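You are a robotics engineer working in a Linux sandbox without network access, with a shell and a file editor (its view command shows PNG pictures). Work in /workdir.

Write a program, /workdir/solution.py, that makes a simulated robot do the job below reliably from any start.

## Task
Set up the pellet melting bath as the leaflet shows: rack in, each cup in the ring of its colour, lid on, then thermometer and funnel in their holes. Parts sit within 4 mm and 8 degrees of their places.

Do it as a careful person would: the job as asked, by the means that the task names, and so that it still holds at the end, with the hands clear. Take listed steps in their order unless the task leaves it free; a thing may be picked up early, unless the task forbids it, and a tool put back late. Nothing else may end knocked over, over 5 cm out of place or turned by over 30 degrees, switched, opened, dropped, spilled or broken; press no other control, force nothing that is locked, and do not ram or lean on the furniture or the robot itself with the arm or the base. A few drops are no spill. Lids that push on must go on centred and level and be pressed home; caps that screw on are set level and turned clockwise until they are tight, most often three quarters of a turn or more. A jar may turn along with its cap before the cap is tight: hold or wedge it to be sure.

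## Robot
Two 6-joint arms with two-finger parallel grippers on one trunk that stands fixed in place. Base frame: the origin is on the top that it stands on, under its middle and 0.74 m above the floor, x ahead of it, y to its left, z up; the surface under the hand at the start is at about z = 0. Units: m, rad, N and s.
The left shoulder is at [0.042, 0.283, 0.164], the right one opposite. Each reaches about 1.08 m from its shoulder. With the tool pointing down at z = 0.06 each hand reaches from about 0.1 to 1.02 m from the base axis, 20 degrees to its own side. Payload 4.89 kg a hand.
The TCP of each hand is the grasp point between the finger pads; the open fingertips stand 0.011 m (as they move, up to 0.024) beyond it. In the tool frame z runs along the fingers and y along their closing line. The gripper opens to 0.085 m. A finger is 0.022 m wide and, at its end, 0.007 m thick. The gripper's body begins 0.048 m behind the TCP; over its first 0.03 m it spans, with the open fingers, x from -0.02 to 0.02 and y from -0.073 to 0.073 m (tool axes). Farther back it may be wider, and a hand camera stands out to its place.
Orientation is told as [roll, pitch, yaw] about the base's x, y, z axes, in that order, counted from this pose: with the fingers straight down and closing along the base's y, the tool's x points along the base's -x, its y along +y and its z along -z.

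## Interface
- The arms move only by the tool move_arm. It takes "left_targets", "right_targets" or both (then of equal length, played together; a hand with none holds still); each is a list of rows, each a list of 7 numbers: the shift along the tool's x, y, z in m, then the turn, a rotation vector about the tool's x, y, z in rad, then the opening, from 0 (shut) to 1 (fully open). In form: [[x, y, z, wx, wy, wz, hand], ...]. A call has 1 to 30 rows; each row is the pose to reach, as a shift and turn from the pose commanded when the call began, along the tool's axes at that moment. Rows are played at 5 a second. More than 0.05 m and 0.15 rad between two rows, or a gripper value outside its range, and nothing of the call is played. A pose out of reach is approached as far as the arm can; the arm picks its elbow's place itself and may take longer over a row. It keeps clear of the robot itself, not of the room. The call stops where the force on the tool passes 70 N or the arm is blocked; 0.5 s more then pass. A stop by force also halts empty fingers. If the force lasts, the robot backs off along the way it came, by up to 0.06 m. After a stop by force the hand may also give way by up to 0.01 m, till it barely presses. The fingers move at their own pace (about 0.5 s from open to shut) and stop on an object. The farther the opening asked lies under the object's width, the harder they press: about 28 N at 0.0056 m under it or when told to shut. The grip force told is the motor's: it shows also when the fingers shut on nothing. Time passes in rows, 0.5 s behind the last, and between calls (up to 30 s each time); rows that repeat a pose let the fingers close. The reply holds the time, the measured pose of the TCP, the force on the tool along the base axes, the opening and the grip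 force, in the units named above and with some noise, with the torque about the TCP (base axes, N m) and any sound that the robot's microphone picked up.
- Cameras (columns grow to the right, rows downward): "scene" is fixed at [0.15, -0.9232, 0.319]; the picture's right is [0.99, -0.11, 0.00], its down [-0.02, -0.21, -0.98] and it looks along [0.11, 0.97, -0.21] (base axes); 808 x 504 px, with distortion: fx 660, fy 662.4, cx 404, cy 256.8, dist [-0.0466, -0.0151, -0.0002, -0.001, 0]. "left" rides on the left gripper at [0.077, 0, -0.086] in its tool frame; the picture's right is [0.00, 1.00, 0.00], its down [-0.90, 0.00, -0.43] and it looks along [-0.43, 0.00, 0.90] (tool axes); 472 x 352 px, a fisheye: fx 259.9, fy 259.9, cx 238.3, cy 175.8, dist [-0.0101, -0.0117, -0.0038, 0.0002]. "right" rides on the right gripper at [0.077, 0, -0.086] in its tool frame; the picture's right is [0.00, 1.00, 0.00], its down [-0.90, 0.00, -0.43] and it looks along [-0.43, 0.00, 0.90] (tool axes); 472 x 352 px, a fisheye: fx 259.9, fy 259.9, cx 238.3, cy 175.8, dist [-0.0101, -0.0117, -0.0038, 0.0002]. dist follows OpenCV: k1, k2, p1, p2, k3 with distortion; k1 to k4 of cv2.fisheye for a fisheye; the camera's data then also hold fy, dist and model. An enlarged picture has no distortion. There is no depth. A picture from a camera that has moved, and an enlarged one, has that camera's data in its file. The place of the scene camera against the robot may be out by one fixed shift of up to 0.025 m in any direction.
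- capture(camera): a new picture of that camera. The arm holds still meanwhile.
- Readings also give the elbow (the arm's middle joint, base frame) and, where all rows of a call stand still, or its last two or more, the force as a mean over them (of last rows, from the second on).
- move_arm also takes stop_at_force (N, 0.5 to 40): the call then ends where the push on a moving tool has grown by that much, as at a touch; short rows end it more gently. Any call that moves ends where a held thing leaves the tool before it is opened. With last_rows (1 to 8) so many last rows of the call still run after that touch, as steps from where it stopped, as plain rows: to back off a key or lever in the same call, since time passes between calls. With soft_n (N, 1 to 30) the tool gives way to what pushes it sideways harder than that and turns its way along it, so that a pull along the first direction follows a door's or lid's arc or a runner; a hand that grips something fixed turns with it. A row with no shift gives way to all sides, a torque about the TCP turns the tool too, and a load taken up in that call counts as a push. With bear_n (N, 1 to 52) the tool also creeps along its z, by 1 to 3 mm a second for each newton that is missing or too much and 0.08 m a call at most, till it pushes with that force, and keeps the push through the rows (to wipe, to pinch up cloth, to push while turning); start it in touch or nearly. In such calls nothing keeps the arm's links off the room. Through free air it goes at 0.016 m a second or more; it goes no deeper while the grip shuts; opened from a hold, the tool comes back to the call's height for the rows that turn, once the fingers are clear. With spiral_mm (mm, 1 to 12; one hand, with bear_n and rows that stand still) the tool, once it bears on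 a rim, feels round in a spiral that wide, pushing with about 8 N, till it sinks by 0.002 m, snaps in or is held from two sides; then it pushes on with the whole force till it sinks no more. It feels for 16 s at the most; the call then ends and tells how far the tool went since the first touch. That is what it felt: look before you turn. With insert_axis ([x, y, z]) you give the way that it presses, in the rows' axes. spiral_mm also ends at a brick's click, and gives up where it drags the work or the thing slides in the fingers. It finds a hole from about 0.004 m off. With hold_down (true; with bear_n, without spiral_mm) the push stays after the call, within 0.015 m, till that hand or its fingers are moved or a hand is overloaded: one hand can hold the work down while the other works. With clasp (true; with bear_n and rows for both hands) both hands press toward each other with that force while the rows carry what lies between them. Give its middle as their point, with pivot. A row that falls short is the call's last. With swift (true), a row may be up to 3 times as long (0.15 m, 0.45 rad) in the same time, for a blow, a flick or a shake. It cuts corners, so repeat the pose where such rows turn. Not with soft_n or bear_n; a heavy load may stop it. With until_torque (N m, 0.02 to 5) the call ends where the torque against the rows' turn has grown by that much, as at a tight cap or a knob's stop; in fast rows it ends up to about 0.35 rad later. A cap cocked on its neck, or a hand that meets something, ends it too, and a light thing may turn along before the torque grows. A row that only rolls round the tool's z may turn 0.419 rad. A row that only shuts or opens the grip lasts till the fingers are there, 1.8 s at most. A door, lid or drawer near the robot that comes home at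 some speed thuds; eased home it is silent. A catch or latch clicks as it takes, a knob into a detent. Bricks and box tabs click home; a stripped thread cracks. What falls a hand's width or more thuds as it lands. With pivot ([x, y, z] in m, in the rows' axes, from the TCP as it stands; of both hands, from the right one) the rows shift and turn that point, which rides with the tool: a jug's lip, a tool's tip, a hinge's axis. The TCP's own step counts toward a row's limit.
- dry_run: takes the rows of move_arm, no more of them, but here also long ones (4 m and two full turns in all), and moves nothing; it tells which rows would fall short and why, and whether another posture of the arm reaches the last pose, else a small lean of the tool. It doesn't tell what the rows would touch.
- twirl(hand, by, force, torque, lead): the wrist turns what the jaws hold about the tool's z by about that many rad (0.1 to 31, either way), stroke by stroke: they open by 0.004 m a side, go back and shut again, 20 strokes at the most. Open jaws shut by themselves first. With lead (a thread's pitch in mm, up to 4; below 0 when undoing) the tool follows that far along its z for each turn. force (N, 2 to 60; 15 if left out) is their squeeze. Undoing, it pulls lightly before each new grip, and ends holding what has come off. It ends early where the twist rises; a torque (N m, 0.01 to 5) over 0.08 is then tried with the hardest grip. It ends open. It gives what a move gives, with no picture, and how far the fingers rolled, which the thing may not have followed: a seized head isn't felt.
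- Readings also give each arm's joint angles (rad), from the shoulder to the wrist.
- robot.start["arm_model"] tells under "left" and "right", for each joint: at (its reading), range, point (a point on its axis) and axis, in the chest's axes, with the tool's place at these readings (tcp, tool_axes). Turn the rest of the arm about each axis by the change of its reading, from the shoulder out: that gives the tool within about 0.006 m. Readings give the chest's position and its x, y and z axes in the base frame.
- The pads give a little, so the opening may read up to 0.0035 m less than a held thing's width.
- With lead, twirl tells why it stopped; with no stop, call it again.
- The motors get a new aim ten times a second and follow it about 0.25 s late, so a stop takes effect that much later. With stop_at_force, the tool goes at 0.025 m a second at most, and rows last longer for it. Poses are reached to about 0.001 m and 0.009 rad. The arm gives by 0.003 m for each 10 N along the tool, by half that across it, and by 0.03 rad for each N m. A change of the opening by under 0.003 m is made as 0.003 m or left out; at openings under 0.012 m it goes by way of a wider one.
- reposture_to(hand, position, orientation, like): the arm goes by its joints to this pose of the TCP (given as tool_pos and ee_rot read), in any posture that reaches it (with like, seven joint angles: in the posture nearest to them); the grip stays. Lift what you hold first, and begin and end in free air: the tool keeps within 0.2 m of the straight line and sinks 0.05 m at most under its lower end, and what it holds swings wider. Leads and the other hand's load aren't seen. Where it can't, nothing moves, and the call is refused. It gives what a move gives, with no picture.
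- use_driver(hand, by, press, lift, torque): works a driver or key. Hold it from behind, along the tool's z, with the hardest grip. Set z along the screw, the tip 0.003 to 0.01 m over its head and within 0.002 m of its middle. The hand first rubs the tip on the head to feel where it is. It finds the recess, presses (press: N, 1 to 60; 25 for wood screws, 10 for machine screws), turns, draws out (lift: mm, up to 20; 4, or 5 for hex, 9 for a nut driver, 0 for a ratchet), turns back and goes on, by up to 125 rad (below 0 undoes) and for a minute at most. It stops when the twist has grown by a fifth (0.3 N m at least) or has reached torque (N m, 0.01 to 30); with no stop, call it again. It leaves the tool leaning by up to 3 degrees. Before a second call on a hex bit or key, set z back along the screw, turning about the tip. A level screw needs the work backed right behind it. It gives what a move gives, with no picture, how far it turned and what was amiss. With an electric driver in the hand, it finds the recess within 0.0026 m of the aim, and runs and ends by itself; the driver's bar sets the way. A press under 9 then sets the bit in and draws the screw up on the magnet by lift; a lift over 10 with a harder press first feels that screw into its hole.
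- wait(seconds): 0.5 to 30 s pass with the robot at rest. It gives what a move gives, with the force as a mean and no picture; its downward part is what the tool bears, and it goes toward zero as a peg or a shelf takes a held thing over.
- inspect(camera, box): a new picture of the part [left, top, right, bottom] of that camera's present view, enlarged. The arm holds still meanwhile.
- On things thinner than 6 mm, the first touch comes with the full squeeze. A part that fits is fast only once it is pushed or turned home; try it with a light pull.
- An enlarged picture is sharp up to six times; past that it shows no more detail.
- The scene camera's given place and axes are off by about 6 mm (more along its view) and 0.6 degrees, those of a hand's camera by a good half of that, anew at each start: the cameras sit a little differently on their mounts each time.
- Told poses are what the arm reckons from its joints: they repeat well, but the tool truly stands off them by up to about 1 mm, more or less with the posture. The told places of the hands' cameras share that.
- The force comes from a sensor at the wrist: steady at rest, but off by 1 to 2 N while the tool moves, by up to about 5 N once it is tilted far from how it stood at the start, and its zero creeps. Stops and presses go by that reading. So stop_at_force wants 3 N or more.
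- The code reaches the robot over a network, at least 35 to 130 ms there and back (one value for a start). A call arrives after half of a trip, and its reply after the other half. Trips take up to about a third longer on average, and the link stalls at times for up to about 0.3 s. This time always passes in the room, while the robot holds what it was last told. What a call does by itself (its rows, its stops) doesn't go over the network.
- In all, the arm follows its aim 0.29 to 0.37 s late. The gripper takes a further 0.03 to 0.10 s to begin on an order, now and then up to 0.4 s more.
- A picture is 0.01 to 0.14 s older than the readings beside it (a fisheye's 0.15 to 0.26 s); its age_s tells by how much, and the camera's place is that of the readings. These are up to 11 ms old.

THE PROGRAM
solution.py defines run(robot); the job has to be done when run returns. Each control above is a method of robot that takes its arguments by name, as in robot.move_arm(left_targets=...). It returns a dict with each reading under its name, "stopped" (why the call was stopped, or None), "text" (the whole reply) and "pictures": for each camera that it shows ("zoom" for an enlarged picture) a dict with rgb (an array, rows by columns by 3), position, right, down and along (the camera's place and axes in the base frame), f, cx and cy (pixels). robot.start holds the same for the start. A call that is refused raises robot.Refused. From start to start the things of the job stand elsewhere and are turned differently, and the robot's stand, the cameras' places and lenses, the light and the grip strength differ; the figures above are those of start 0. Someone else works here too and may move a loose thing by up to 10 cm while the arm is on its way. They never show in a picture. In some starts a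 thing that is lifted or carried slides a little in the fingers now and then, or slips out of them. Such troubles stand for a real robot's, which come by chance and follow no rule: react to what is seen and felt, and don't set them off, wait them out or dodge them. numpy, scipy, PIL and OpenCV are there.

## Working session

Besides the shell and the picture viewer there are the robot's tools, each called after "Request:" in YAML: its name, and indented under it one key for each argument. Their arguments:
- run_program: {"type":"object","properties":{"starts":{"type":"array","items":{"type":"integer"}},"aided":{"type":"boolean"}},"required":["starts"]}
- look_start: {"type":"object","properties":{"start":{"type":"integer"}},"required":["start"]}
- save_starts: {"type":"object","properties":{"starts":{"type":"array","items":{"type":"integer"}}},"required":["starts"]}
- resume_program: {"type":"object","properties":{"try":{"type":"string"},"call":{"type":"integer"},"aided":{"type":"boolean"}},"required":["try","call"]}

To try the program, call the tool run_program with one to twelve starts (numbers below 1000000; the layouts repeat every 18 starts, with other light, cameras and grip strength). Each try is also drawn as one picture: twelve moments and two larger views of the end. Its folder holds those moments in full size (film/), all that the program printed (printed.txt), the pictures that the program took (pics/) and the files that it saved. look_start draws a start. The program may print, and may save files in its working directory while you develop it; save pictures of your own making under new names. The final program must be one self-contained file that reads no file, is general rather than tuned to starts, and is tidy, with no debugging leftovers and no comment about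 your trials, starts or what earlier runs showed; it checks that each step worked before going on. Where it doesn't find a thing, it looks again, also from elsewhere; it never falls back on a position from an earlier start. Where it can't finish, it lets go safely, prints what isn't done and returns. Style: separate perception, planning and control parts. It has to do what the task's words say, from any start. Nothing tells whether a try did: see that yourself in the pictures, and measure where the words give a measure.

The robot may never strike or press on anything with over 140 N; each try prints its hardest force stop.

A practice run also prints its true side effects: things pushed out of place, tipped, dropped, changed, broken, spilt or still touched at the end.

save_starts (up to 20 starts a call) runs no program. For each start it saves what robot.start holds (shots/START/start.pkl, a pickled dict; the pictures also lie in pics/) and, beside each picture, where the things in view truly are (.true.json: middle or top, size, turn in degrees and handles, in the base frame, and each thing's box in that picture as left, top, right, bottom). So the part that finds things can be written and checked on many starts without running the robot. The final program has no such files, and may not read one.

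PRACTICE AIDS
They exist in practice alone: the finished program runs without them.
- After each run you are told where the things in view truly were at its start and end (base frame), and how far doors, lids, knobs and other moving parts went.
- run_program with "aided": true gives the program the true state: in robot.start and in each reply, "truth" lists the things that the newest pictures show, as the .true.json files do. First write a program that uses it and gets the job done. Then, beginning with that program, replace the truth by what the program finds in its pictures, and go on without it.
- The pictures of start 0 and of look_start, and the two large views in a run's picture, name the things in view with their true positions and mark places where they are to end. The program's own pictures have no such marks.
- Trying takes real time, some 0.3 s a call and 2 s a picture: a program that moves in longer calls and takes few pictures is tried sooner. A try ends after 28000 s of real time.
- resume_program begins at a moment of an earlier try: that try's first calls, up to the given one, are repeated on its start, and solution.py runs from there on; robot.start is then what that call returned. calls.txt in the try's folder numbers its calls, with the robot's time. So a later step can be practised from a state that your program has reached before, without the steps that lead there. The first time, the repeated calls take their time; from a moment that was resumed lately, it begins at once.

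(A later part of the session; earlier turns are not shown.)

Request:
run_program:
  starts: [1,2,3,5,6,8,9,12,13,14,16,22]
  aided: true

```text
start 1: the program crashed; ended at 357 s after 194 calls; force stops 0; side effects: none; picture: runs/012_start1/film.png
truly, at the start (base frame, m): cup rack middle [0.395, 0.24, 0.043], turned -105.0 degrees; white pellet cup middle [0.226, -0.196, 0.039], turned 68.0 degrees; brown pellet cup middle [0.217, 0.066, 0.039], turned 21.0 degrees; yellow pellet cup middle [0.453, -0.018, 0.03], turned 28.0 degrees; black pellet cup middle [0.229, -0.276, 0.039], turned 11.0 degrees; bath lid middle [0.371, -0.216, 0.042], turned -178.0 degrees; dial thermometer middle [0.207, 0.317, 0.015], turned -180.0 degrees; filling funnel middle [0.238, 0.2, 0.068], turned -90.0 degrees; bath leaflet middle [0.601, 0.053, 0.133], turned -90.0 degrees; melting bath middle [0.346, -0.005, 0.033], turned -90.0 degrees; bath board middle [0.31, -0.005, 0.04], turned -90.0 degrees
truly, at the end (base frame, m): cup rack middle [0.346, -0.005, 0.05], turned -90.0 degrees; white pellet cup middle [0.319, 0.031, 0.046], turned 69.0 degrees; brown pellet cup middle [0.319, -0.041, 0.046], turned 36.0 degrees; yellow pellet cup middle [0.374, 0.031, 0.046], turned 29.0 degrees; black pellet cup middle [0.374, -0.041, 0.046], turned 26.0 degrees; bath lid middle [0.346, -0.005, 0.083], turned -90.0 degrees; dial thermometer middle [0.207, 0.317, 0.015], turned -180.0 degrees; filling funnel middle [0.238, 0.2, 0.068], turned -90.0 degrees; bath board middle [0.31, -0.005, 0.04], turned -90.0 degrees; melting bath middle [0.346, -0.005, 0.033], turned -90.0 degrees; bath leaflet middle [0.601, 0.053, 0.133], turned -90.0 degrees
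Setback: the right arm didn't get through: it fell short
Setback: the right arm didn't get through: it fell short
Setback: the right arm didn't get through: it fell short
Setback: the right arm didn't get through: it fell short
Setback: the right arm didn't get through: it fell short
Setback: the right arm didn't get through: it fell short
Setback: the right arm didn't get through: it fell short
Setback: the right arm didn't get through: it fell short
Setback: the right arm didn't get through: it fell short
Setback: the right arm didn't get through: it fell short
Setback: the right arm didn't get through: it fell short
Setback: the right arm didn't get through: it fell short
Setback: the right arm didn't get through: it fell short
Setback: the right arm didn't get through: it fell short
Setback: the right arm didn't get through: it fell short
Setback: the right arm didn't get through: it fell short
Setback: the right arm didn't get through: it fell short
Setback: the right arm didn't get through: it fell short
Setback: the right arm didn't get through: it fell short
Setback: the right arm didn't get through: it fell short
Setback: the right arm didn't get through: it fell short
Setback: the right arm didn't get through: it fell short
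Setback: the right arm didn't get through: it fell short
Traceback (most recent call last):
  File "solution.py", line 2012, in run
    j.do()
    ~~~~^^
  File "solution.py", line 1922, in do
    self.park(hand)
    ~~~~~~~~~^^^^^^
  File "solution.py", line 1604, in park
    self.move(hand, self.planner.parks[hand])
    ~~~~~~~~~^^^^^^^^^^^^^^^^^^^^^^^^^^^^^^^^
  File "solution.py", line 1600, in move
    self.rig.follow(hand, path, 0.025 if carried else 0.04)
    ~~~~~~~~~~~~~~~^^^^^^^^^^^^^^^^^^^^^^^^^^^^^^^^^^^^^^^^
  File "solution.py", line 1520, in follow
    raise Setback(f"the {hand} arm didn't get through: {stopped or 'it fell short'}")
<run_path>.Setback: the right arm didn't get through: it fell short

start 2: the program ran to its end; ended at 509 s after 282 calls; force stops 0; side effects: none; picture: runs/012_start2/film.png
truly, at the start (base frame, m): cup rack middle [0.393, 0.163, 0.039], turned 94.0 degrees; white pellet cup middle [0.242, -0.428, 0.039], turned 86.0 degrees; brown pellet cup middle [0.203, -0.176, 0.039], turned 43.0 degrees; yellow pellet cup middle [0.211, -0.254, 0.039], turned 103.0 degrees; black pellet cup middle [0.452, -0.165, 0.03], turned 97.0 degrees; bath lid middle [0.346, -0.35, 0.042], turned -90.0 degrees; dial thermometer middle [0.202, 0.224, 0.015], turned 170.0 degrees; filling funnel middle [0.238, 0.1, 0.068], turned -90.0 degrees; bath leaflet middle [0.599, -0.113, 0.133], turned -92.0 degrees; melting bath middle [0.346, -0.105, 0.033], turned -90.0 degrees; bath board middle [0.31, -0.105, 0.04], turned -90.0 degrees; red-jointed horn segment middle [0.413, -0.531, 0.026], turned -109.0 degrees
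truly, at the end (base frame, m): cup rack middle [0.346, -0.105, 0.05], turned -90.0 degrees; white pellet cup middle [0.242, -0.428, 0.039], turned 86.0 degrees; brown pellet cup middle [0.203, -0.176, 0.039], turned 43.0 degrees; yellow pellet cup middle [0.373, -0.069, 0.046], turned 133.0 degrees; black pellet cup middle [0.478, -0.08, 0.019], turned 163.0 degrees; bath lid middle [0.346, -0.35, 0.042], turned -90.0 degrees; dial thermometer middle [0.202, 0.224, 0.015], turned 170.0 degrees; filling funnel middle [0.238, 0.1, 0.068], turned -90.0 degrees; red-jointed horn segment middle [0.413, -0.531, 0.026], turned -109.0 degrees; red-jointed horn segment middle [0.324, -0.569, 0.027], turned -62.0 degrees
Setback: the right arm didn't get through: stopped in row 11 (right hand): the held thing left the tool; the commanded pose is now the measured one
Setback: there is no safe way to move the black cup
Setback: there is no safe way to move the black cup
Setback: there is no safe way to move the black cup
Setback: there is no safe way to move the black cup
Setback: there is no safe way to move the black cup
Setback: there is no safe way to move the black cup
Setback: there is no safe way to move the black cup
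Setback: there is no safe way to move the black cup
Setback: there is no safe way to move the black cup
Setback: there is no safe way to move the black cup
Setback: there is no safe way to move the black cup
Setback: there is no safe way to move the black cup
Setback: there is no safe way to move the black cup
Not in place: black cup, white cup, brown cup, lid, thermometer, funnel

start 3: the program ran to its end; ended at 475 s after 253 calls; force stops 0; side effects: none; picture: runs/012_start3/film.png
truly, at the start (base frame, m): cup rack middle [0.35, 0.13, 0.043], turned -90.0 degrees; white pellet cup middle [0.233, -0.438, 0.039], turned 108.0 degrees; brown pellet cup middle [0.206, -0.022, 0.039], turned 81.0 degrees; yellow pellet cup middle [0.211, -0.097, 0.039], turned -117.0 degrees; black pellet cup middle [0.23, -0.305, 0.039], turned 53.0 degrees; bath lid middle [0.346, -0.35, 0.042], turned -90.0 degrees; dial thermometer middle [0.285, 0.247, 0.016], turned -66.0 degrees; filling funnel middle [0.238, 0.1, 0.068], turned -90.0 degrees; bath leaflet middle [0.534, -0.091, 0.133], turned -91.0 degrees; red-jointed horn segment middle [0.413, -0.53, 0.026], turned -109.0 degrees
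truly, at the end (base frame, m): bath lid middle [0.346, -0.104, 0.083], turned -90.0 degrees; dial thermometer middle [0.347, -0.029, 0.076], turned -35.0 degrees; filling funnel middle [0.345, -0.18, 0.082], turned -135.0 degrees; red-jointed horn segment middle [0.413, -0.53, 0.026], turned -109.0 degrees; red-jointed horn segment middle [0.325, -0.569, 0.027], turned -62.0 degrees
Setback: something has moved: thermometer
The bath is set up.

start 5: the program ran to its end; ended at 514 s after 263 calls; force stops 0; side effects: none; picture: runs/012_start5/film.png
truly, at the start (base frame, m): cup rack middle [0.378, 0.182, 0.039], turned 49.0 degrees; white pellet cup middle [0.217, -0.4, 0.039], turned -85.0 degrees; brown pellet cup middle [0.234, -0.092, 0.039], turned -15.0 degrees; yellow pellet cup middle [0.223, -0.253, 0.039], turned 48.0 degrees; black pellet cup middle [0.235, -0.19, 0.039], turned -90.0 degrees; bath lid middle [0.346, -0.35, 0.042], turned -90.0 degrees; dial thermometer middle [0.208, 0.229, 0.015], turned -166.0 degrees; filling funnel middle [0.238, 0.1, 0.068], turned -90.0 degrees; bath leaflet middle [0.616, -0.154, 0.133], turned -91.0 degrees; melting bath middle [0.346, -0.105, 0.033], turned -90.0 degrees; bath board middle [0.31, -0.105, 0.04], turned -90.0 degrees; red-jointed horn segment middle [0.413, -0.531, 0.026], turned -109.0 degrees
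truly, at the end (base frame, m): bath lid middle [0.346, -0.105, 0.083], turned -90.0 degrees; dial thermometer middle [0.346, -0.029, 0.076], turned 11.0 degrees; filling funnel middle [0.346, -0.181, 0.082], turned -136.0 degrees; red-jointed horn segment middle [0.413, -0.531, 0.026], turned -109.0 degrees; red-jointed horn segment middle [0.324, -0.569, 0.027], turned -62.0 degrees
Setback: the thermometer isn't where it should be
The bath is set up.

start 6: the program ran to its end; ended at 476 s after 239 calls; force stops 0; side effects: none; picture: runs/012_start6/film.png
truly, at the start (base frame, m): cup rack middle [0.35, 0.18, 0.043], turned -90.0 degrees; white pellet cup middle [0.204, -0.376, 0.039], turned 116.0 degrees; brown pellet cup middle [0.202, -0.002, 0.039], turned -102.0 degrees; yellow pellet cup middle [0.235, -0.215, 0.039], turned -90.0 degrees; black pellet cup middle [0.224, -0.109, 0.039], turned 103.0 degrees; bath lid middle [0.346, -0.3, 0.042], turned -90.0 degrees; dial thermometer middle [0.286, 0.311, 0.015], turned -59.0 degrees; filling funnel middle [0.238, 0.15, 0.068], turned -90.0 degrees; bath leaflet middle [0.545, -0.135, 0.133], turned -92.0 degrees; melting bath middle [0.346, -0.055, 0.033], turned -90.0 degrees; bath board middle [0.31, -0.055, 0.04], turned -90.0 degrees
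truly, at the end (base frame, m): bath lid middle [0.346, -0.054, 0.083], turned -90.0 degrees; dial thermometer middle [0.347, 0.021, 0.076], turned -130.0 degrees; filling funnel middle [0.346, -0.13, 0.082], turned -106.0 degrees; red-jointed horn segment middle [0.413, -0.481, 0.026], turned -109.0 degrees; red-jointed horn segment middle [0.324, -0.519, 0.027], turned -62.0 degrees; bath leaflet middle [0.545, -0.135, 0.133], turned -92.0 degrees; red-jointed horn segment middle [0.415, -0.57, 0.027], turned -81.0 degrees
Setback: the lid isn't where it should be
The bath is set up.

start 8: the program ran to its end; ended at 706 s after 385 calls; force stops 0; side effects: none; picture: runs/012_start8/film.png
truly, at the start (base frame, m): cup rack middle [0.339, 0.114, 0.039], turned 0.0 degrees; white pellet cup middle [0.155, -0.337, 0.039], turned 6.0 degrees; brown pellet cup middle [0.162, 0.053, 0.039], turned -124.0 degrees; yellow pellet cup middle [0.19, -0.147, 0.039], turned 26.0 degrees; black pellet cup middle [0.18, -0.078, 0.039], turned 108.0 degrees; bath lid middle [0.296, -0.3, 0.042], turned -90.0 degrees; dial thermometer middle [0.201, 0.287, 0.017], turned 32.0 degrees; filling funnel middle [0.188, 0.15, 0.068], turned -90.0 degrees; bath leaflet middle [0.56, -0.024, 0.133], turned -91.0 degrees; melting bath middle [0.296, -0.055, 0.033], turned -90.0 degrees; bath board middle [0.26, -0.055, 0.04], turned -90.0 degrees
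truly, at the end (base frame, m): cup rack middle [0.296, -0.055, 0.055], turned -90.0 degrees; white pellet cup middle [0.155, -0.337, 0.039], turned 6.0 degrees; brown pellet cup middle [0.162, 0.053, 0.039], turned -124.0 degrees; yellow pellet cup middle [0.324, -0.018, 0.046], turned -5.0 degrees; black pellet cup middle [0.422, 0.3, 0.019], turned -45.0 degrees; bath lid middle [0.296, -0.3, 0.042], turned -90.0 degrees; dial thermometer middle [0.201, 0.287, 0.017], turned 32.0 degrees; filling funnel middle [0.188, 0.15, 0.068], turned -90.0 degrees; red-jointed horn segment middle [0.363, -0.48, 0.026], turned -109.0 degrees; red-jointed horn segment middle [0.275, -0.519, 0.027], turned -62.0 degrees; red-jointed horn segment middle [0.365, -0.57, 0.027], turned -81.0 degrees
Setback: the rack isn't where it was
Setback: the rack isn't where it was
Setback: the rack isn't where it was
Setback: the rack isn't where it was
Setback: the left arm didn't get through: stopped in row 7 (left hand): the held thing left the tool; the commanded pose is now the measured one
Setback: the left arm didn't get through: stopped in row 11 (left hand): the arm was blocked (hand on something outside); the commanded pose is now the measured one
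Setback: the left arm didn't get through: stopped in row 12 (left hand): the arm was blocked; the commanded pose is now the measured one
Setback: the left arm didn't get through: stopped in row 12 (left hand): the arm was blocked (hand on something outside); the commanded pose is now the measured one
Setback: the left arm didn't get through: stopped in row 12 (left hand): the arm was blocked (hand on something outside); the commanded pose is now the measured one
Setback: the left arm didn't get through: stopped in row 12 (left hand): the arm was blocked; the commanded pose is now the measured one
Setback: the left arm didn't get through: stopped in row 12 (left hand): the arm was blocked (hand on something outside); the commanded pose is now the measured one
Not in place: black cup, white cup, brown cup, lid, thermometer, funnel

start 9: the program ran to its end; ended at 420 s after 228 calls; force stops 0; side effects: none; picture: runs/012_start9/film.png
truly, at the start (base frame, m): cup rack middle [0.376, 0.181, 0.043], turned 89.0 degrees; white pellet cup middle [0.231, -0.44, 0.039], turned -26.0 degrees; brown pellet cup middle [0.203, 0.022, 0.039], turned 50.0 degrees; yellow pellet cup middle [0.207, -0.088, 0.039], turned -178.0 degrees; black pellet cup middle [0.205, -0.193, 0.039], turned -79.0 degrees; bath lid middle [0.346, -0.35, 0.042], turned -90.0 degrees; filling funnel middle [0.238, 0.1, 0.068], turned -90.0 degrees; bath leaflet middle [0.603, -0.012, 0.133], turned -89.0 degrees; melting bath middle [0.346, -0.105, 0.033], turned -90.0 degrees
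truly, at the end (base frame, m): cup rack middle [0.346, -0.105, 0.05], turned -90.0 degrees; black pellet cup middle [0.373, -0.14, 0.046], turned -94.0 degrees; bath lid middle [0.346, -0.105, 0.083], turned -90.0 degrees; dial thermometer middle [0.174, 0.293, 0.011], turned 177.0 degrees; filling funnel middle [0.238, 0.1, 0.068], turned -90.0 degrees; red-jointed horn segment middle [0.413, -0.531, 0.026], turned -109.0 degrees; red-jointed horn segment middle [0.324, -0.569, 0.027], turned -62.0 degrees
Setback: the left arm didn't get through: it fell short
Setback: the left arm didn't get through: it fell short
Setback: the left arm didn't get through: it fell short
Setback: the left arm didn't get through: it fell short
Setback: the left arm didn't get through: it fell short
Setback: the left arm didn't get through: it fell short
Setback: the left arm didn't get through: it fell short
Setback: the left arm didn't get through: it fell short
Setback: the left arm didn't get through: it fell short
Setback: the left arm didn't get through: it fell short
Setback: the left arm didn't get through: it fell short
Setback: the left arm didn't get through: it fell short
Setback: the left arm didn't get through: it fell short
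Setback: the left arm didn't get through: it fell short
Setback: the left arm didn't get through: it fell short
Setback: the left arm didn't get through: it fell short
Setback: the left arm didn't get through: it fell short
Setback: the left arm didn't get through: it fell short
Setback: the left arm didn't get through: it fell short
Setback: the left arm didn't get through: it fell short
Setback: the left arm didn't get through: it fell short
Setback: the left arm didn't get through: it fell short
Setback: the left arm didn't get through: it fell short
Not in place: thermometer, funnel

start 12: the program ran to its end; ended at 772 s after 425 calls; force stops 0; side effects: none; picture: runs/012_start12/film.png
truly, at the start (base frame, m): cup rack middle [0.394, 0.092, 0.039], turned -172.0 degrees; white pellet cup middle [0.201, -0.062, 0.039], turned -6.0 degrees; brown pellet cup middle [0.219, 0.001, 0.039], turned 14.0 degrees; yellow pellet cup middle [0.208, -0.316, 0.039], turned 155.0 degrees; black pellet cup middle [0.458, -0.276, 0.03], turned -82.0 degrees; bath lid middle [0.346, -0.35, 0.042], turned -90.0 degrees; dial thermometer middle [0.213, 0.215, 0.015], turned -64.0 degrees; filling funnel middle [0.238, 0.1, 0.068], turned -90.0 degrees; bath leaflet middle [0.605, -0.09, 0.133], turned -90.0 degrees; red-jointed horn segment middle [0.413, -0.531, 0.026], turned -109.0 degrees; melting bath middle [0.346, -0.105, 0.033], turned -90.0 degrees
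truly, at the end (base frame, m): cup rack middle [0.346, -0.105, 0.05], turned -90.0 degrees; white pellet cup middle [0.32, -0.069, 0.046], turned 39.0 degrees; brown pellet cup middle [0.319, -0.141, 0.046], turned -15.0 degrees; yellow pellet cup middle [0.373, -0.07, 0.046], turned 155.0 degrees; black pellet cup middle [0.374, -0.141, 0.046], turned -68.0 degrees; bath lid middle [0.268, -0.354, 0.042], turned -92.0 degrees; dial thermometer middle [0.213, 0.215, 0.015], turned -64.0 degrees; filling funnel middle [0.238, 0.1, 0.068], turned -90.0 degrees; red-jointed horn segment middle [0.413, -0.531, 0.026], turned -109.0 degrees; red-jointed horn segment middle [0.324, -0.569, 0.027], turned -62.0 degrees
Setback: the lid isn't where it should be
Setback: the fingers missed the lid
Setback: the fingers missed the lid
Setback: the fingers missed the lid
Setback: the fingers missed the lid
Setback: the fingers missed the lid
Setback: the fingers missed the lid
Setback: the fingers missed the lid
Setback: the fingers missed the lid
Setback: the fingers missed the lid
Setback: the fingers missed the lid
Setback: the fingers missed the lid
Not in place: lid, thermometer, funnel

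start 13: the program ran to its end; ended at 517 s after 260 calls; force stops 0; side effects: none; picture: runs/012_start13/film.png
truly, at the start (base frame, m): cup rack middle [0.393, 0.285, 0.039], turned 130.0 degrees; white pellet cup middle [0.219, -0.265, 0.039], turned -128.0 degrees; brown pellet cup middle [0.227, 0.138, 0.039], turned -25.0 degrees; yellow pellet cup middle [0.265, -0.186, 0.039], turned -73.0 degrees; black pellet cup middle [0.211, 0.034, 0.039], turned -25.0 degrees; bath lid middle [0.398, -0.272, 0.041], turned 105.0 degrees; dial thermometer middle [0.203, 0.288, 0.047], turned 145.0 degrees; filling funnel middle [0.238, 0.2, 0.068], turned -90.0 degrees; bath leaflet middle [0.608, 0.0, 0.133], turned -89.0 degrees; melting bath middle [0.346, -0.005, 0.033], turned -90.0 degrees; bath board middle [0.31, -0.005, 0.04], turned -90.0 degrees
truly, at the end (base frame, m): bath lid middle [0.347, -0.005, 0.083], turned -90.0 degrees; dial thermometer middle [0.347, 0.071, 0.076], turned 98.0 degrees; filling funnel middle [0.346, -0.08, 0.082], turned -123.0 degrees; red-jointed horn segment middle [0.413, -0.431, 0.026], turned -109.0 degrees; red-jointed horn segment middle [0.324, -0.469, 0.027], turned -62.0 degrees; red-jointed horn segment middle [0.415, -0.52, 0.027], turned -81.0 degrees; red-jointed horn tip middle [0.333, -0.567, 0.036], turned -125.0 degrees; red-jointed horn segment middle [0.245, -0.496, 0.026], turned -104.0 degrees
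Setback: the left arm didn't get through: stopped in row 7 (left hand): the held thing left the tool; the commanded pose is now the measured one
The bath is set up.

start 14: the program ran to its end; ended at 607 s after 345 calls; force stops 0; side effects: none; picture: runs/012_start14/film.png
truly, at the start (base frame, m): cup rack middle [0.384, 0.17, 0.043], turned -46.0 degrees; white pellet cup middle [0.205, -0.29, 0.039], turned -113.0 degrees; brown pellet cup middle [0.457, 0.003, 0.03], turned -149.0 degrees; yellow pellet cup middle [0.232, -0.391, 0.039], turned -178.0 degrees; black pellet cup middle [0.232, -0.027, 0.039], turned 7.0 degrees; bath lid middle [0.346, -0.3, 0.042], turned -90.0 degrees; dial thermometer middle [0.212, 0.29, 0.016], turned 109.0 degrees; filling funnel middle [0.238, 0.15, 0.068], turned -90.0 degrees; bath leaflet middle [0.616, -0.053, 0.133], turned -91.0 degrees; melting bath middle [0.346, -0.055, 0.033], turned -90.0 degrees; bath board middle [0.31, -0.055, 0.04], turned -90.0 degrees
truly, at the end (base frame, m): cup rack middle [0.346, -0.055, 0.05], turned -90.0 degrees; bath lid middle [0.347, -0.055, 0.083], turned -90.0 degrees; dial thermometer middle [0.163, 0.328, 0.011], turned 174.0 degrees; filling funnel middle [0.238, 0.15, 0.068], turned -90.0 degrees; red-jointed horn segment middle [0.413, -0.481, 0.026], turned -109.0 degrees; red-jointed horn segment middle [0.324, -0.519, 0.027], turned -62.0 degrees; red-jointed horn segment middle [0.415, -0.57, 0.027], turned -81.0 degrees
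Setback: the left arm didn't get through: stopped in row 8 (left hand): the held thing left the tool; the commanded pose is now the measured one
Setback: there is no safe way to move the thermometer
Setback: there is no safe way to move the thermometer
Setback: there is no safe way to move the thermometer
Setback: there is no safe way to move the thermometer
Setback: there is no safe way to move the thermometer
Setback: there is no safe way to move the thermometer
Setback: there is no safe way to move the thermometer
Setback: there is no safe way to move the thermometer
Setback: there is no safe way to move the thermometer
Setback: there is no safe way to move the thermometer
Not in place: thermometer, funnel

start 16: the program ran to its end; ended at 607 s after 337 calls; force stops 0; side effects: none; picture: runs/012_start16/film.png
truly, at the start (base frame, m): cup rack middle [0.398, 0.202, 0.039], turned 158.0 degrees; white pellet cup middle [0.205, -0.383, 0.039], turned -4.0 degrees; brown pellet cup middle [0.455, -0.217, 0.03], turned 89.0 degrees; yellow pellet cup middle [0.235, -0.15, 0.039], turned 0.0 degrees; black pellet cup middle [0.206, -0.074, 0.039], turned 91.0 degrees; bath lid middle [0.346, -0.35, 0.042], turned -90.0 degrees; dial thermometer middle [0.211, 0.198, 0.02], turned -179.0 degrees; filling funnel middle [0.238, 0.1, 0.068], turned -90.0 degrees; bath leaflet middle [0.604, -0.123, 0.133], turned -90.0 degrees; melting bath middle [0.346, -0.105, 0.033], turned -90.0 degrees; bath board middle [0.31, -0.105, 0.04], turned -90.0 degrees
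truly, at the end (base frame, m): cup rack middle [0.346, -0.105, 0.05], turned -90.0 degrees; white pellet cup middle [0.153, -0.301, 0.019], turned -77.0 degrees; brown pellet cup middle [0.455, -0.217, 0.03], turned 89.0 degrees; yellow pellet cup middle [0.373, -0.069, 0.046], turned 4.0 degrees; black pellet cup middle [0.374, -0.14, 0.046], turned 63.0 degrees; bath lid middle [0.346, -0.35, 0.042], turned -90.0 degrees; dial thermometer middle [0.211, 0.198, 0.02], turned -179.0 degrees; filling funnel middle [0.238, 0.1, 0.068], turned -90.0 degrees; red-jointed horn segment middle [0.413, -0.531, 0.026], turned -109.0 degrees; red-jointed horn segment middle [0.324, -0.569, 0.027], turned -62.0 degrees
Setback: the right arm didn't get through: stopped in row 9 (right hand): the held thing left the tool; the commanded pose is now the measured one
Setback: the right arm didn't get through: stopped in row 10 (right hand): the held thing left the tool; the commanded pose is now the measured one
Setback: not in sight: white cup
Setback: not in sight: white cup
Setback: there is no safe way to move the white cup
Setback: there is no safe way to move the white cup
Setback: there is no safe way to move the white cup
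Setback: there is no safe way to move the white cup
Setback: there is no safe way to move the white cup
Setback: there is no safe way to move the white cup
Setback: there is no safe way to move the white cup
Setback: there is no safe way to move the white cup
Setback: there is no safe way to move the white cup
Setback: there is no safe way to move the white cup
Not in place: white cup, brown cup, lid, thermometer, funnel

start 22: the program ran to its end; ended at 461 s after 244 calls; force stops 0; side effects: none; picture: runs/012_start22/film.png
truly, at the start (base frame, m): cup rack middle [0.324, 0.227, 0.039], turned -17.0 degrees; white pellet cup middle [0.175, -0.38, 0.039], turned 31.0 degrees; brown pellet cup middle [0.159, 0.003, 0.039], turned 89.0 degrees; yellow pellet cup middle [0.154, -0.251, 0.039], turned 16.0 degrees; black pellet cup middle [0.173, -0.314, 0.039], turned 44.0 degrees; bath lid middle [0.296, -0.35, 0.042], turned -90.0 degrees; dial thermometer middle [0.188, 0.195, 0.062], turned -90.0 degrees; filling funnel middle [0.188, 0.1, 0.068], turned -90.0 degrees; bath leaflet middle [0.503, -0.203, 0.133], turned -92.0 degrees; melting bath middle [0.296, -0.105, 0.033], turned -90.0 degrees
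truly, at the end (base frame, m): bath lid middle [0.296, -0.105, 0.083], turned -90.0 degrees; dial thermometer middle [0.297, -0.028, 0.076], turned -104.0 degrees; filling funnel middle [0.296, -0.181, 0.082], turned -136.0 degrees; bath leaflet middle [0.503, -0.203, 0.133], turned -92.0 degrees; red-jointed horn segment middle [0.363, -0.531, 0.026], turned -109.0 degrees
Setback: the right arm didn't get through: stopped in row 7 (right hand): the held thing left the tool; the commanded pose is now the measured one
The bath is set up.
```

```bash
cd /workdir; for s in 1 9; do echo == $s; grep -n -m1 -B7 -A2 Setback runs/012_start$s/log.txt | cut -c1-170; c=$(grep -m1 Setback runs/012_start$s/log.txt | sed 's/^\[\([0-9]*\).*/\1/'); awk -v c=$c '$1>=c-4 && $1<=c+4' runs/012_start$s/moves.txt | cut -c1-200; done
```

```text
== 1
73-[160|27|401]  held lid 0.87 change [-0.2 -0.2 -0.2] [ 0. -0.  0.] err=[-0.4 -0.2 -0.5] tilt 0.1/0 dyaw 0.1
74-[160|27|401]  track bath True 0.84 err=[-0.4  0.1 -1.1] tilt 0.1/0 dyaw -0.2
75-[162|28|407]  held lid 0.87 change [ 0.2  0.2 -0.2] [ 0.1 -0.   0. ] err=[-0.8  0.  -0.1] tilt 0.1/0 dyaw 0.1
76-[164|28|413]  lower: 0.4 mm left [0.1, 0.3, 0.3] True
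77-[168|28|419]  track lid True 0.89 err=[ 0.2  0.5 -0.9] tilt 0.1/0 dyaw -0.4
78-[168|28|419]  judge lid True [0.7 0.1]
79-[169|30|422] PLAN thermometer right stage [261.5 381.5   2.3] w=16 lean=90 open=38 cost=6.52 (2.05,1.39)
80:[170|30|427] Setback: the right arm didn't get through: it fell short
81-[172|30|431] Setback: the right arm didn't get through: it fell short
82-[173|30|433] Setback: the right arm didn't get through: it fell short
166 right rows=9 g=32.0 {} -> [0.3456, -0.005, 0.192] [0.007, -0.003, 0.0] w=0.0317 gf=0.1 F=[0.0, 0.1, -0.2] None 
167 right rows=2 g=85.0 {} -> [0.3456, -0.005, 0.1919] [0.007, -0.003, 0.0] w=0.0853 gf=0.1 F=[-0.1, 0.1, -0.3] None 
170 right rows=20 g=38.0 {} -> [0.2378, 0.3341, 0.1174] [0.255, 0.016, 1.532] w=0.0385 gf=0.1 F=[0.7, -0.5, 0.1] None 
171 right rows=18 g=38.0 {'stop_at_force': 20} -> [0.2605, 0.3348, 0.2042] [0.255, 0.016, 1.53] w=0.0385 gf=0.1 F=[0.3, -0.5, 0.1] None 
172 right rows=17 g=85.0 {} -> [0.2853, 0.3158, 0.2151] [0.246, 0.026, 1.489] w=0.0853 gf=0.1 F=[0.5, -0.4, 0.0] None 
173 right rows=27 g=85.0 {} -> [0.2855, 0.3159, 0.2152] [0.246, 0.024, 1.489] w=0.0853 gf=0.1 F=[0.4, -0.3, 0.1] None 
174 right rows=27 g=85.0 {} -> [0.2855, 0.3159, 0.2152] [0.246, 0.024, 1.489] w=0.0853 gf=0.0 F=[0.3, -0.3, 0.2] None 
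== 9
75-[162|29|434]  held lid 0.87 change [-0.1 -0.3 -0.2] [0. 0. 0.] err=[ 0.4 -0.8 -0.8] tilt 0.4/0 dyaw 0.2
76-[164|29|441]  lower: -0.0 mm left [0.9, 0.9, -0.2] True
77-[168|29|447]  track lid True 0.87 err=[ 0.4 -0.3 -0.8] tilt 0.2/0 dyaw -0.3
78-[168|29|447]  judge lid True [0.3 0.1]
79-[169|31|452] PLAN thermometer left stage [241.5 301.5   2.3] w=16 lean=-90 open=38 cost=4.67 (0.79,0.78)
80-[172|31|460]  track thermometer True 0.62 err=[ 0.8 -0.8 -0.9] tilt 78.8/79
81-[175|32|464]  track thermometer True 0.61 err=[ 0.8 -0.9 -0.8] tilt 79.1/79
82:[179|32|472] Setback: the left arm didn't get through: it fell short
83-[181|32|475] Setback: the left arm didn't get through: it fell short
84-[183|32|478] Setback: the left arm didn't get through: it fell short
176 left rows=6 g=38.0 {} -> [0.184, 0.3062, 0.0642] [-0.251, 0.194, -1.615] w=0.0384 gf=0.0 F=[0.4, 0.2, 0.0] None 
177 left rows=7 g=38.0 {'stop_at_force': 6} -> [0.1756, 0.3116, 0.0346] [-0.26, 0.19, -1.616] w=0.0384 gf=0.0 F=[0.7, 0.2, -0.1] None 
178 left rows=2 g=8.0 {} -> [0.1756, 0.3116, 0.0346] [-0.26, 0.188, -1.616] w=0.016 gf=37.8 F=[0.5, 0.4, -0.7] None 
179 left rows=15 g=8.0 {} -> [0.1762, 0.3124, 0.0571] [-0.26, 0.188, -1.616] w=0.016 gf=38.1 F=[0.7, -0.4, -1.1] None 
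180 left rows=18 g=8.0 {'stop_at_force': 20} -> [0.1762, 0.3124, 0.057] [-0.26, 0.188, -1.616] w=0.016 gf=37.7 F=[0.5, -0.1, -1.2] None 
181 left rows=19 g=8.0 {} -> [0.1769, 0.3119, 0.0599] [-0.253, 0.206, -1.51] w=0.016 gf=37.6 F=[0.3, -0.1, -1.5] None 
182 left rows=18 g=8.0 {'stop_at_force': 20} -> [0.1769, 0.312, 0.0599] [-0.253, 0.206, -1.511] w=0.016 gf=38.4 F=[0.2, -0.3, -1.1] None 
183 left rows=19 g=8.0 {} -> [0.1769, 0.312, 0.0598] [-0.253, 0.206, -1.501] w=0.016 gf=37.7 F=[-0.3, 0.4, -1.3] None 
```

```bash
cd /workdir; for s in 2 8 13 14 16 22; do echo == $s; grep -B3 "stopped: .*left the tool" runs/012_start$s/log.txt | grep -v stopped: | cut -c1-170;  grep -A6 "stopped: .*left the tool" runs/012_start$s/log.txt | grep -v -e stopped: -e Setback| cut -c1-170; for c in $(grep "left the tool" runs/012_start$s/moves.txt | cut -d' ' -f1); do awk -v c=$c '$1>=c-2 && $1<=c' runs/012_start$s/moves.txt | cut -c1-170; done; done
```

```text
== 2
[86|25|253] PLAN black cup right final w=38 lean=0 open=60 cost=0.05 (0.01,0.01)
[88|25|257]  track black cup True 0.60 err=[0.4 0.4 0.4] tilt 0.0/0
[91|25|261]  track black cup True 0.65 err=[-0.1  0.5  0.4] tilt 0.0/0
[109|28|297]  search black cup [0.73, 0.32, 0.31, 0.26] err=[ 1.   0.1 -2.2] tilt 92.6/90
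[114|29|311]  study black cup True err=[-0.3  0.1  0.4] tilt 90.6/90
[114|29|311]  found black cup [ 468.8 -108.6   19.7] err=[-0.3  0.1  0.4] tilt 90.6/90
93 right rows=7 g=60.0 {'stop_at_force': 6} -> [0.4521, -0.1646, 0.0617] [0.005, -0.002, -0.257] w=0.0605 gf=0.1 F=[0.4, -0.2, 0.2] None 
94 right rows=2 g=30.0 {} -> [0.4523, -0.1639, 0.0608] [-0.004, -0.002, -0.256] w=0.038 gf=26.8 F=[-0.2, -0.2, 0.6] None 
95 right rows=13 g=30.0 {} -> [0.4523, -0.1652, 0.156] [0.009, 0.002, -0.265] w=0.03 gf=0.0 F=[-0.2, 0.1, 0.0] stopped in row 11 (right hand): the held thing left the too
== 8
[250|39|603]    extra {'head pan, tilt': [-0.208, 1.119]}
[251|39|608]    extra {'head pan, tilt': [-0.208, 1.119]}
[252|39|609]  held black cup 0.88 change [-0.  -1.1 -0. ] [-0.1 -0.   0. ] err=[-0.5 -1.4  0.2] tilt 0.5/0
[253|39|611]    extra {'head pan, tilt': [-0.208, 1.119], 'heard': 'thud'}
[254|39|614]    extra {'head pan, tilt': [-0.208, 1.119]}
[255|39|616]    extra {'head pan, tilt': [-0.208, 1.119]}
[258|39|620]    extra {'head pan, tilt': [-0.208, 1.119]}
[261|40|624]    extra {'head pan, tilt': [-0.208, 1.119]}
251 left rows=13 g=30.0 {} -> [0.421, 0.2993, 0.156] [0.0, 0.007, 0.48] w=0.038 gf=26.5 F=[-0.6, 0.5, -0.5] None 
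253 left rows=22 g=30.0 {} -> [0.4336, 0.1776, 0.1658] [0.004, 0.0, 0.225] w=0.03 gf=0.0 F=[-0.4, 0.8, 0.5] stopped in row 7 (left hand): the held thing left the tool; th
== 13
[142|32|388] PLAN brown cup left final w=38 lean=0 open=60 cost=0.27 (0.08,0.10)
[145|33|396]  track brown cup True 0.64 err=[-0.5  0.2  0.8] tilt 0.0/0
[148|33|399]  track brown cup True 0.64 err=[-0.3 -0.2  0.9] tilt 0.0/0
[167|35|434]  search brown cup [0.72] err=[-0.3 -0.9  1.7] tilt 0.5/0
[167|35|435]  found brown cup [227.7 137.1   9.3] err=[-0.3 -0.9  0.3] tilt 0.0/0
[167|36|436] PLAN brown cup left final w=38 lean=0 open=60 cost=0.27 (0.08,0.10)
[169|36|441]  track brown cup True 0.65 err=[-0.2 -0.1  0.4] tilt 0.0/0
[172|36|444]  track brown cup True 0.63 err=[-0.4 -0.5  0.7] tilt 0.0/0
150 left rows=6 g=60.0 {'stop_at_force': 6} -> [0.2266, 0.1378, 0.071] [-0.002, -0.002, 1.054] w=0.0605 gf=0.0 F=[0.1, 0.0, -0.4] None 
151 left rows=2 g=30.0 {} -> [0.2266, 0.1378, 0.0711] [-0.002, 0.0, 1.054] w=0.0378 gf=27.8 F=[-0.1, -0.2, 0.0] None 
152 left rows=13 g=30.0 {} -> [0.2263, 0.1379, 0.1247] [-0.005, 0.0, 1.044] w=0.0301 gf=0.1 F=[0.3, 0.2, 0.0] stopped in row 7 (left hand): the held thing left the tool; 
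== 14
[126|27|340] PLAN brown cup left final w=38 lean=0 open=60 cost=0.19 (0.02,0.14)
[129|27|347]  track brown cup True 0.54 err=[-0.4 -0.1 -0.6] tilt 0.0/0
[132|28|351]  track brown cup True 0.52 err=[-0.4 -0.2 -0.8] tilt 0.0/0
[151|29|383]  gone thermometer err=[ 48.6 -38.6   4.4] tilt 73.6/79
[151|31|385]  search thermometer [0.58] err=[-1.   0.1 -3.4] tilt 78.7/79
[155|32|395]  study thermometer True err=[ 0.7 -0.2  0.3] tilt 79.0/79
[155|32|395]  found thermometer [146.6 283.4   2. ] err=[ 0.7 -0.2  0.3] tilt 79.0/79
[155|33|396]  search brown cup [0.61] err=[-0.9  0.1 -1.8] tilt 0.2/0
134 left rows=6 g=60.0 {'stop_at_force': 6} -> [0.4567, 0.003, 0.0604] [-0.003, -0.004, 0.256] w=0.06 gf=0.1 F=[0.2, 0.1, 1.1] None 
135 left rows=2 g=30.0 {} -> [0.4566, 0.003, 0.0602] [-0.003, -0.004, 0.256] w=0.038 gf=22.7 F=[0.4, 0.3, 0.7] None 
136 left rows=13 g=30.0 {} -> [0.457, 0.0026, 0.1328] [0.002, -0.002, 0.265] w=0.0297 gf=0.1 F=[0.8, 0.4, 0.2] stopped in row 8 (left hand): the held thing left the tool;
== 16
[62|21|198] PLAN yellow cup right final w=38 lean=0 open=60 cost=0.06 (0.00,0.00)
[65|21|207]  track yellow cup True 0.71 err=[ 0.4 -0.1 -0.2] tilt 0.0/0
[68|21|211]  track yellow cup True 0.68 err=[ 0.4 -0.  -0.1] tilt 0.0/0
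--
[131|29|354] PLAN white cup right final w=38 lean=30 open=60 cost=2.11 (0.59,1.09)
[133|29|359]  track white cup True 0.68 err=[ 0.2 -0.4 -0.3] tilt 0.0/0
[136|30|363]  track white cup True 0.67 err=[ 0.2 -0.2 -0.6] tilt 0.0/0
[86|24|247]  search yellow cup [0.69] err=[-2.3 -2.9 -3.2] tilt 8.1/0
[86|24|248]  found yellow cup [ 239.7 -150.8    8.8] err=[ 0.7 -0.7 -0.2] tilt 0.0/0
[86|25|249] PLAN yellow cup right final w=38 lean=0 open=60 cost=0.06 (0.00,0.00)
[89|25|256]  track yellow cup True 0.71 err=[ 0.8 -0.5 -0.3] tilt 0.0/0
[92|25|260]  track yellow cup True 0.70 err=[ 0.8 -0.4 -0.1] tilt 0.0/0
--
[154|32|396]  search white cup [0.79] err=[438.2 370.3  30.1] tilt 17.8/90
[158|33|406]  study white cup False err=[443.8 370.2  -9.6] tilt 90.7/90
[158|33|406]  found white cup False 
[178|36|437]  search white cup [0.81, 0.13, 0.08, 0.0] err=[422.1 -22.5  17.3] tilt 30.5/90
70 right rows=6 g=60.0 {'stop_at_force': 6} -> [0.2352, -0.1501, 0.0694] [-0.002, -0.003, 0.258] w=0.0601 gf=0.1 F=[-0.3, 0.3, 0.5] None 
71 right rows=2 g=30.0 {} -> [0.2351, -0.1501, 0.0697] [0.0, -0.003, 0.258] w=0.038 gf=24.1 F=[-0.7, -0.2, 0.3] None 
72 right rows=13 g=30.0 {} -> [0.2356, -0.15, 0.1418] [-0.005, 0.003, 0.259] w=0.0293 gf=0.1 F=[0.1, -0.1, 0.1] stopped in row 9 (right hand): the held thing left the too
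138 right rows=7 g=60.0 {'stop_at_force': 6} -> [0.2048, -0.3721, 0.075] [0.004, -0.522, -1.573] w=0.0605 gf=0.0 F=[-1.4, 0.9, -0.3] None 
139 right rows=2 g=30.0 {} -> [0.2048, -0.372, 0.0753] [0.004, -0.522, -1.573] w=0.038 gf=24.3 F=[-0.9, 0.6, 0.3] None 
140 right rows=12 g=30.0 {} -> [0.2058, -0.3762, 0.1513] [0.002, -0.525, -1.576] w=0.03 gf=0.1 F=[-1.1, 0.5, -0.2] stopped in row 10 (right hand): the held thing left the
== 22
[151|31|410] PLAN lid right final w=22 lean=0 open=44 cost=0.15 (0.00,0.01)
[153|31|414]  track lid True 0.93 err=[-0.3  0.5 -0.3] tilt 0.0/0 dyaw -0.0
[156|31|418]  track lid True 0.89 err=[-0.8  0.1 -0.4] tilt 0.0/0 dyaw -0.0
[174|34|455]  search lid [0.78] err=[-0.1  0.8 -0.1] tilt 0.8/0 dyaw 0.0
[174|34|455]  found lid [ 295.9 -349.1    8.9] err=[-0.1  0.9 -0.6] tilt 0.0/0 dyaw 0.0
[174|35|459] PLAN lid right final w=22 lean=0 open=44 cost=0.15 (0.00,0.01)
[177|35|467]  track lid True 0.94 err=[-0.4  0.7 -0.5] tilt 0.0/0 dyaw -0.0
[180|36|469]  track lid True 0.90 err=[-0.9  0.1 -0.7] tilt 0.0/0 dyaw -0.0
158 right rows=7 g=44.0 {'stop_at_force': 6} -> [0.2953, -0.3497, 0.0811] [0.0, 0.002, 0.003] w=0.0447 gf=0.0 F=[-0.8, -1.3, 0.0] None 
159 right rows=2 g=14.0 {} -> [0.2955, -0.3497, 0.0811] [0.0, 0.002, 0.003] w=0.0216 gf=22.6 F=[-0.8, -0.4, 3.2] None 
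160 right rows=13 g=14.0 {} -> [0.2949, -0.3495, 0.1281] [-0.002, -0.003, 0.003] w=0.0143 gf=0.0 F=[-0.5, -0.9, 0.7] stopped in row 7 (right hand): the held thing left th
```

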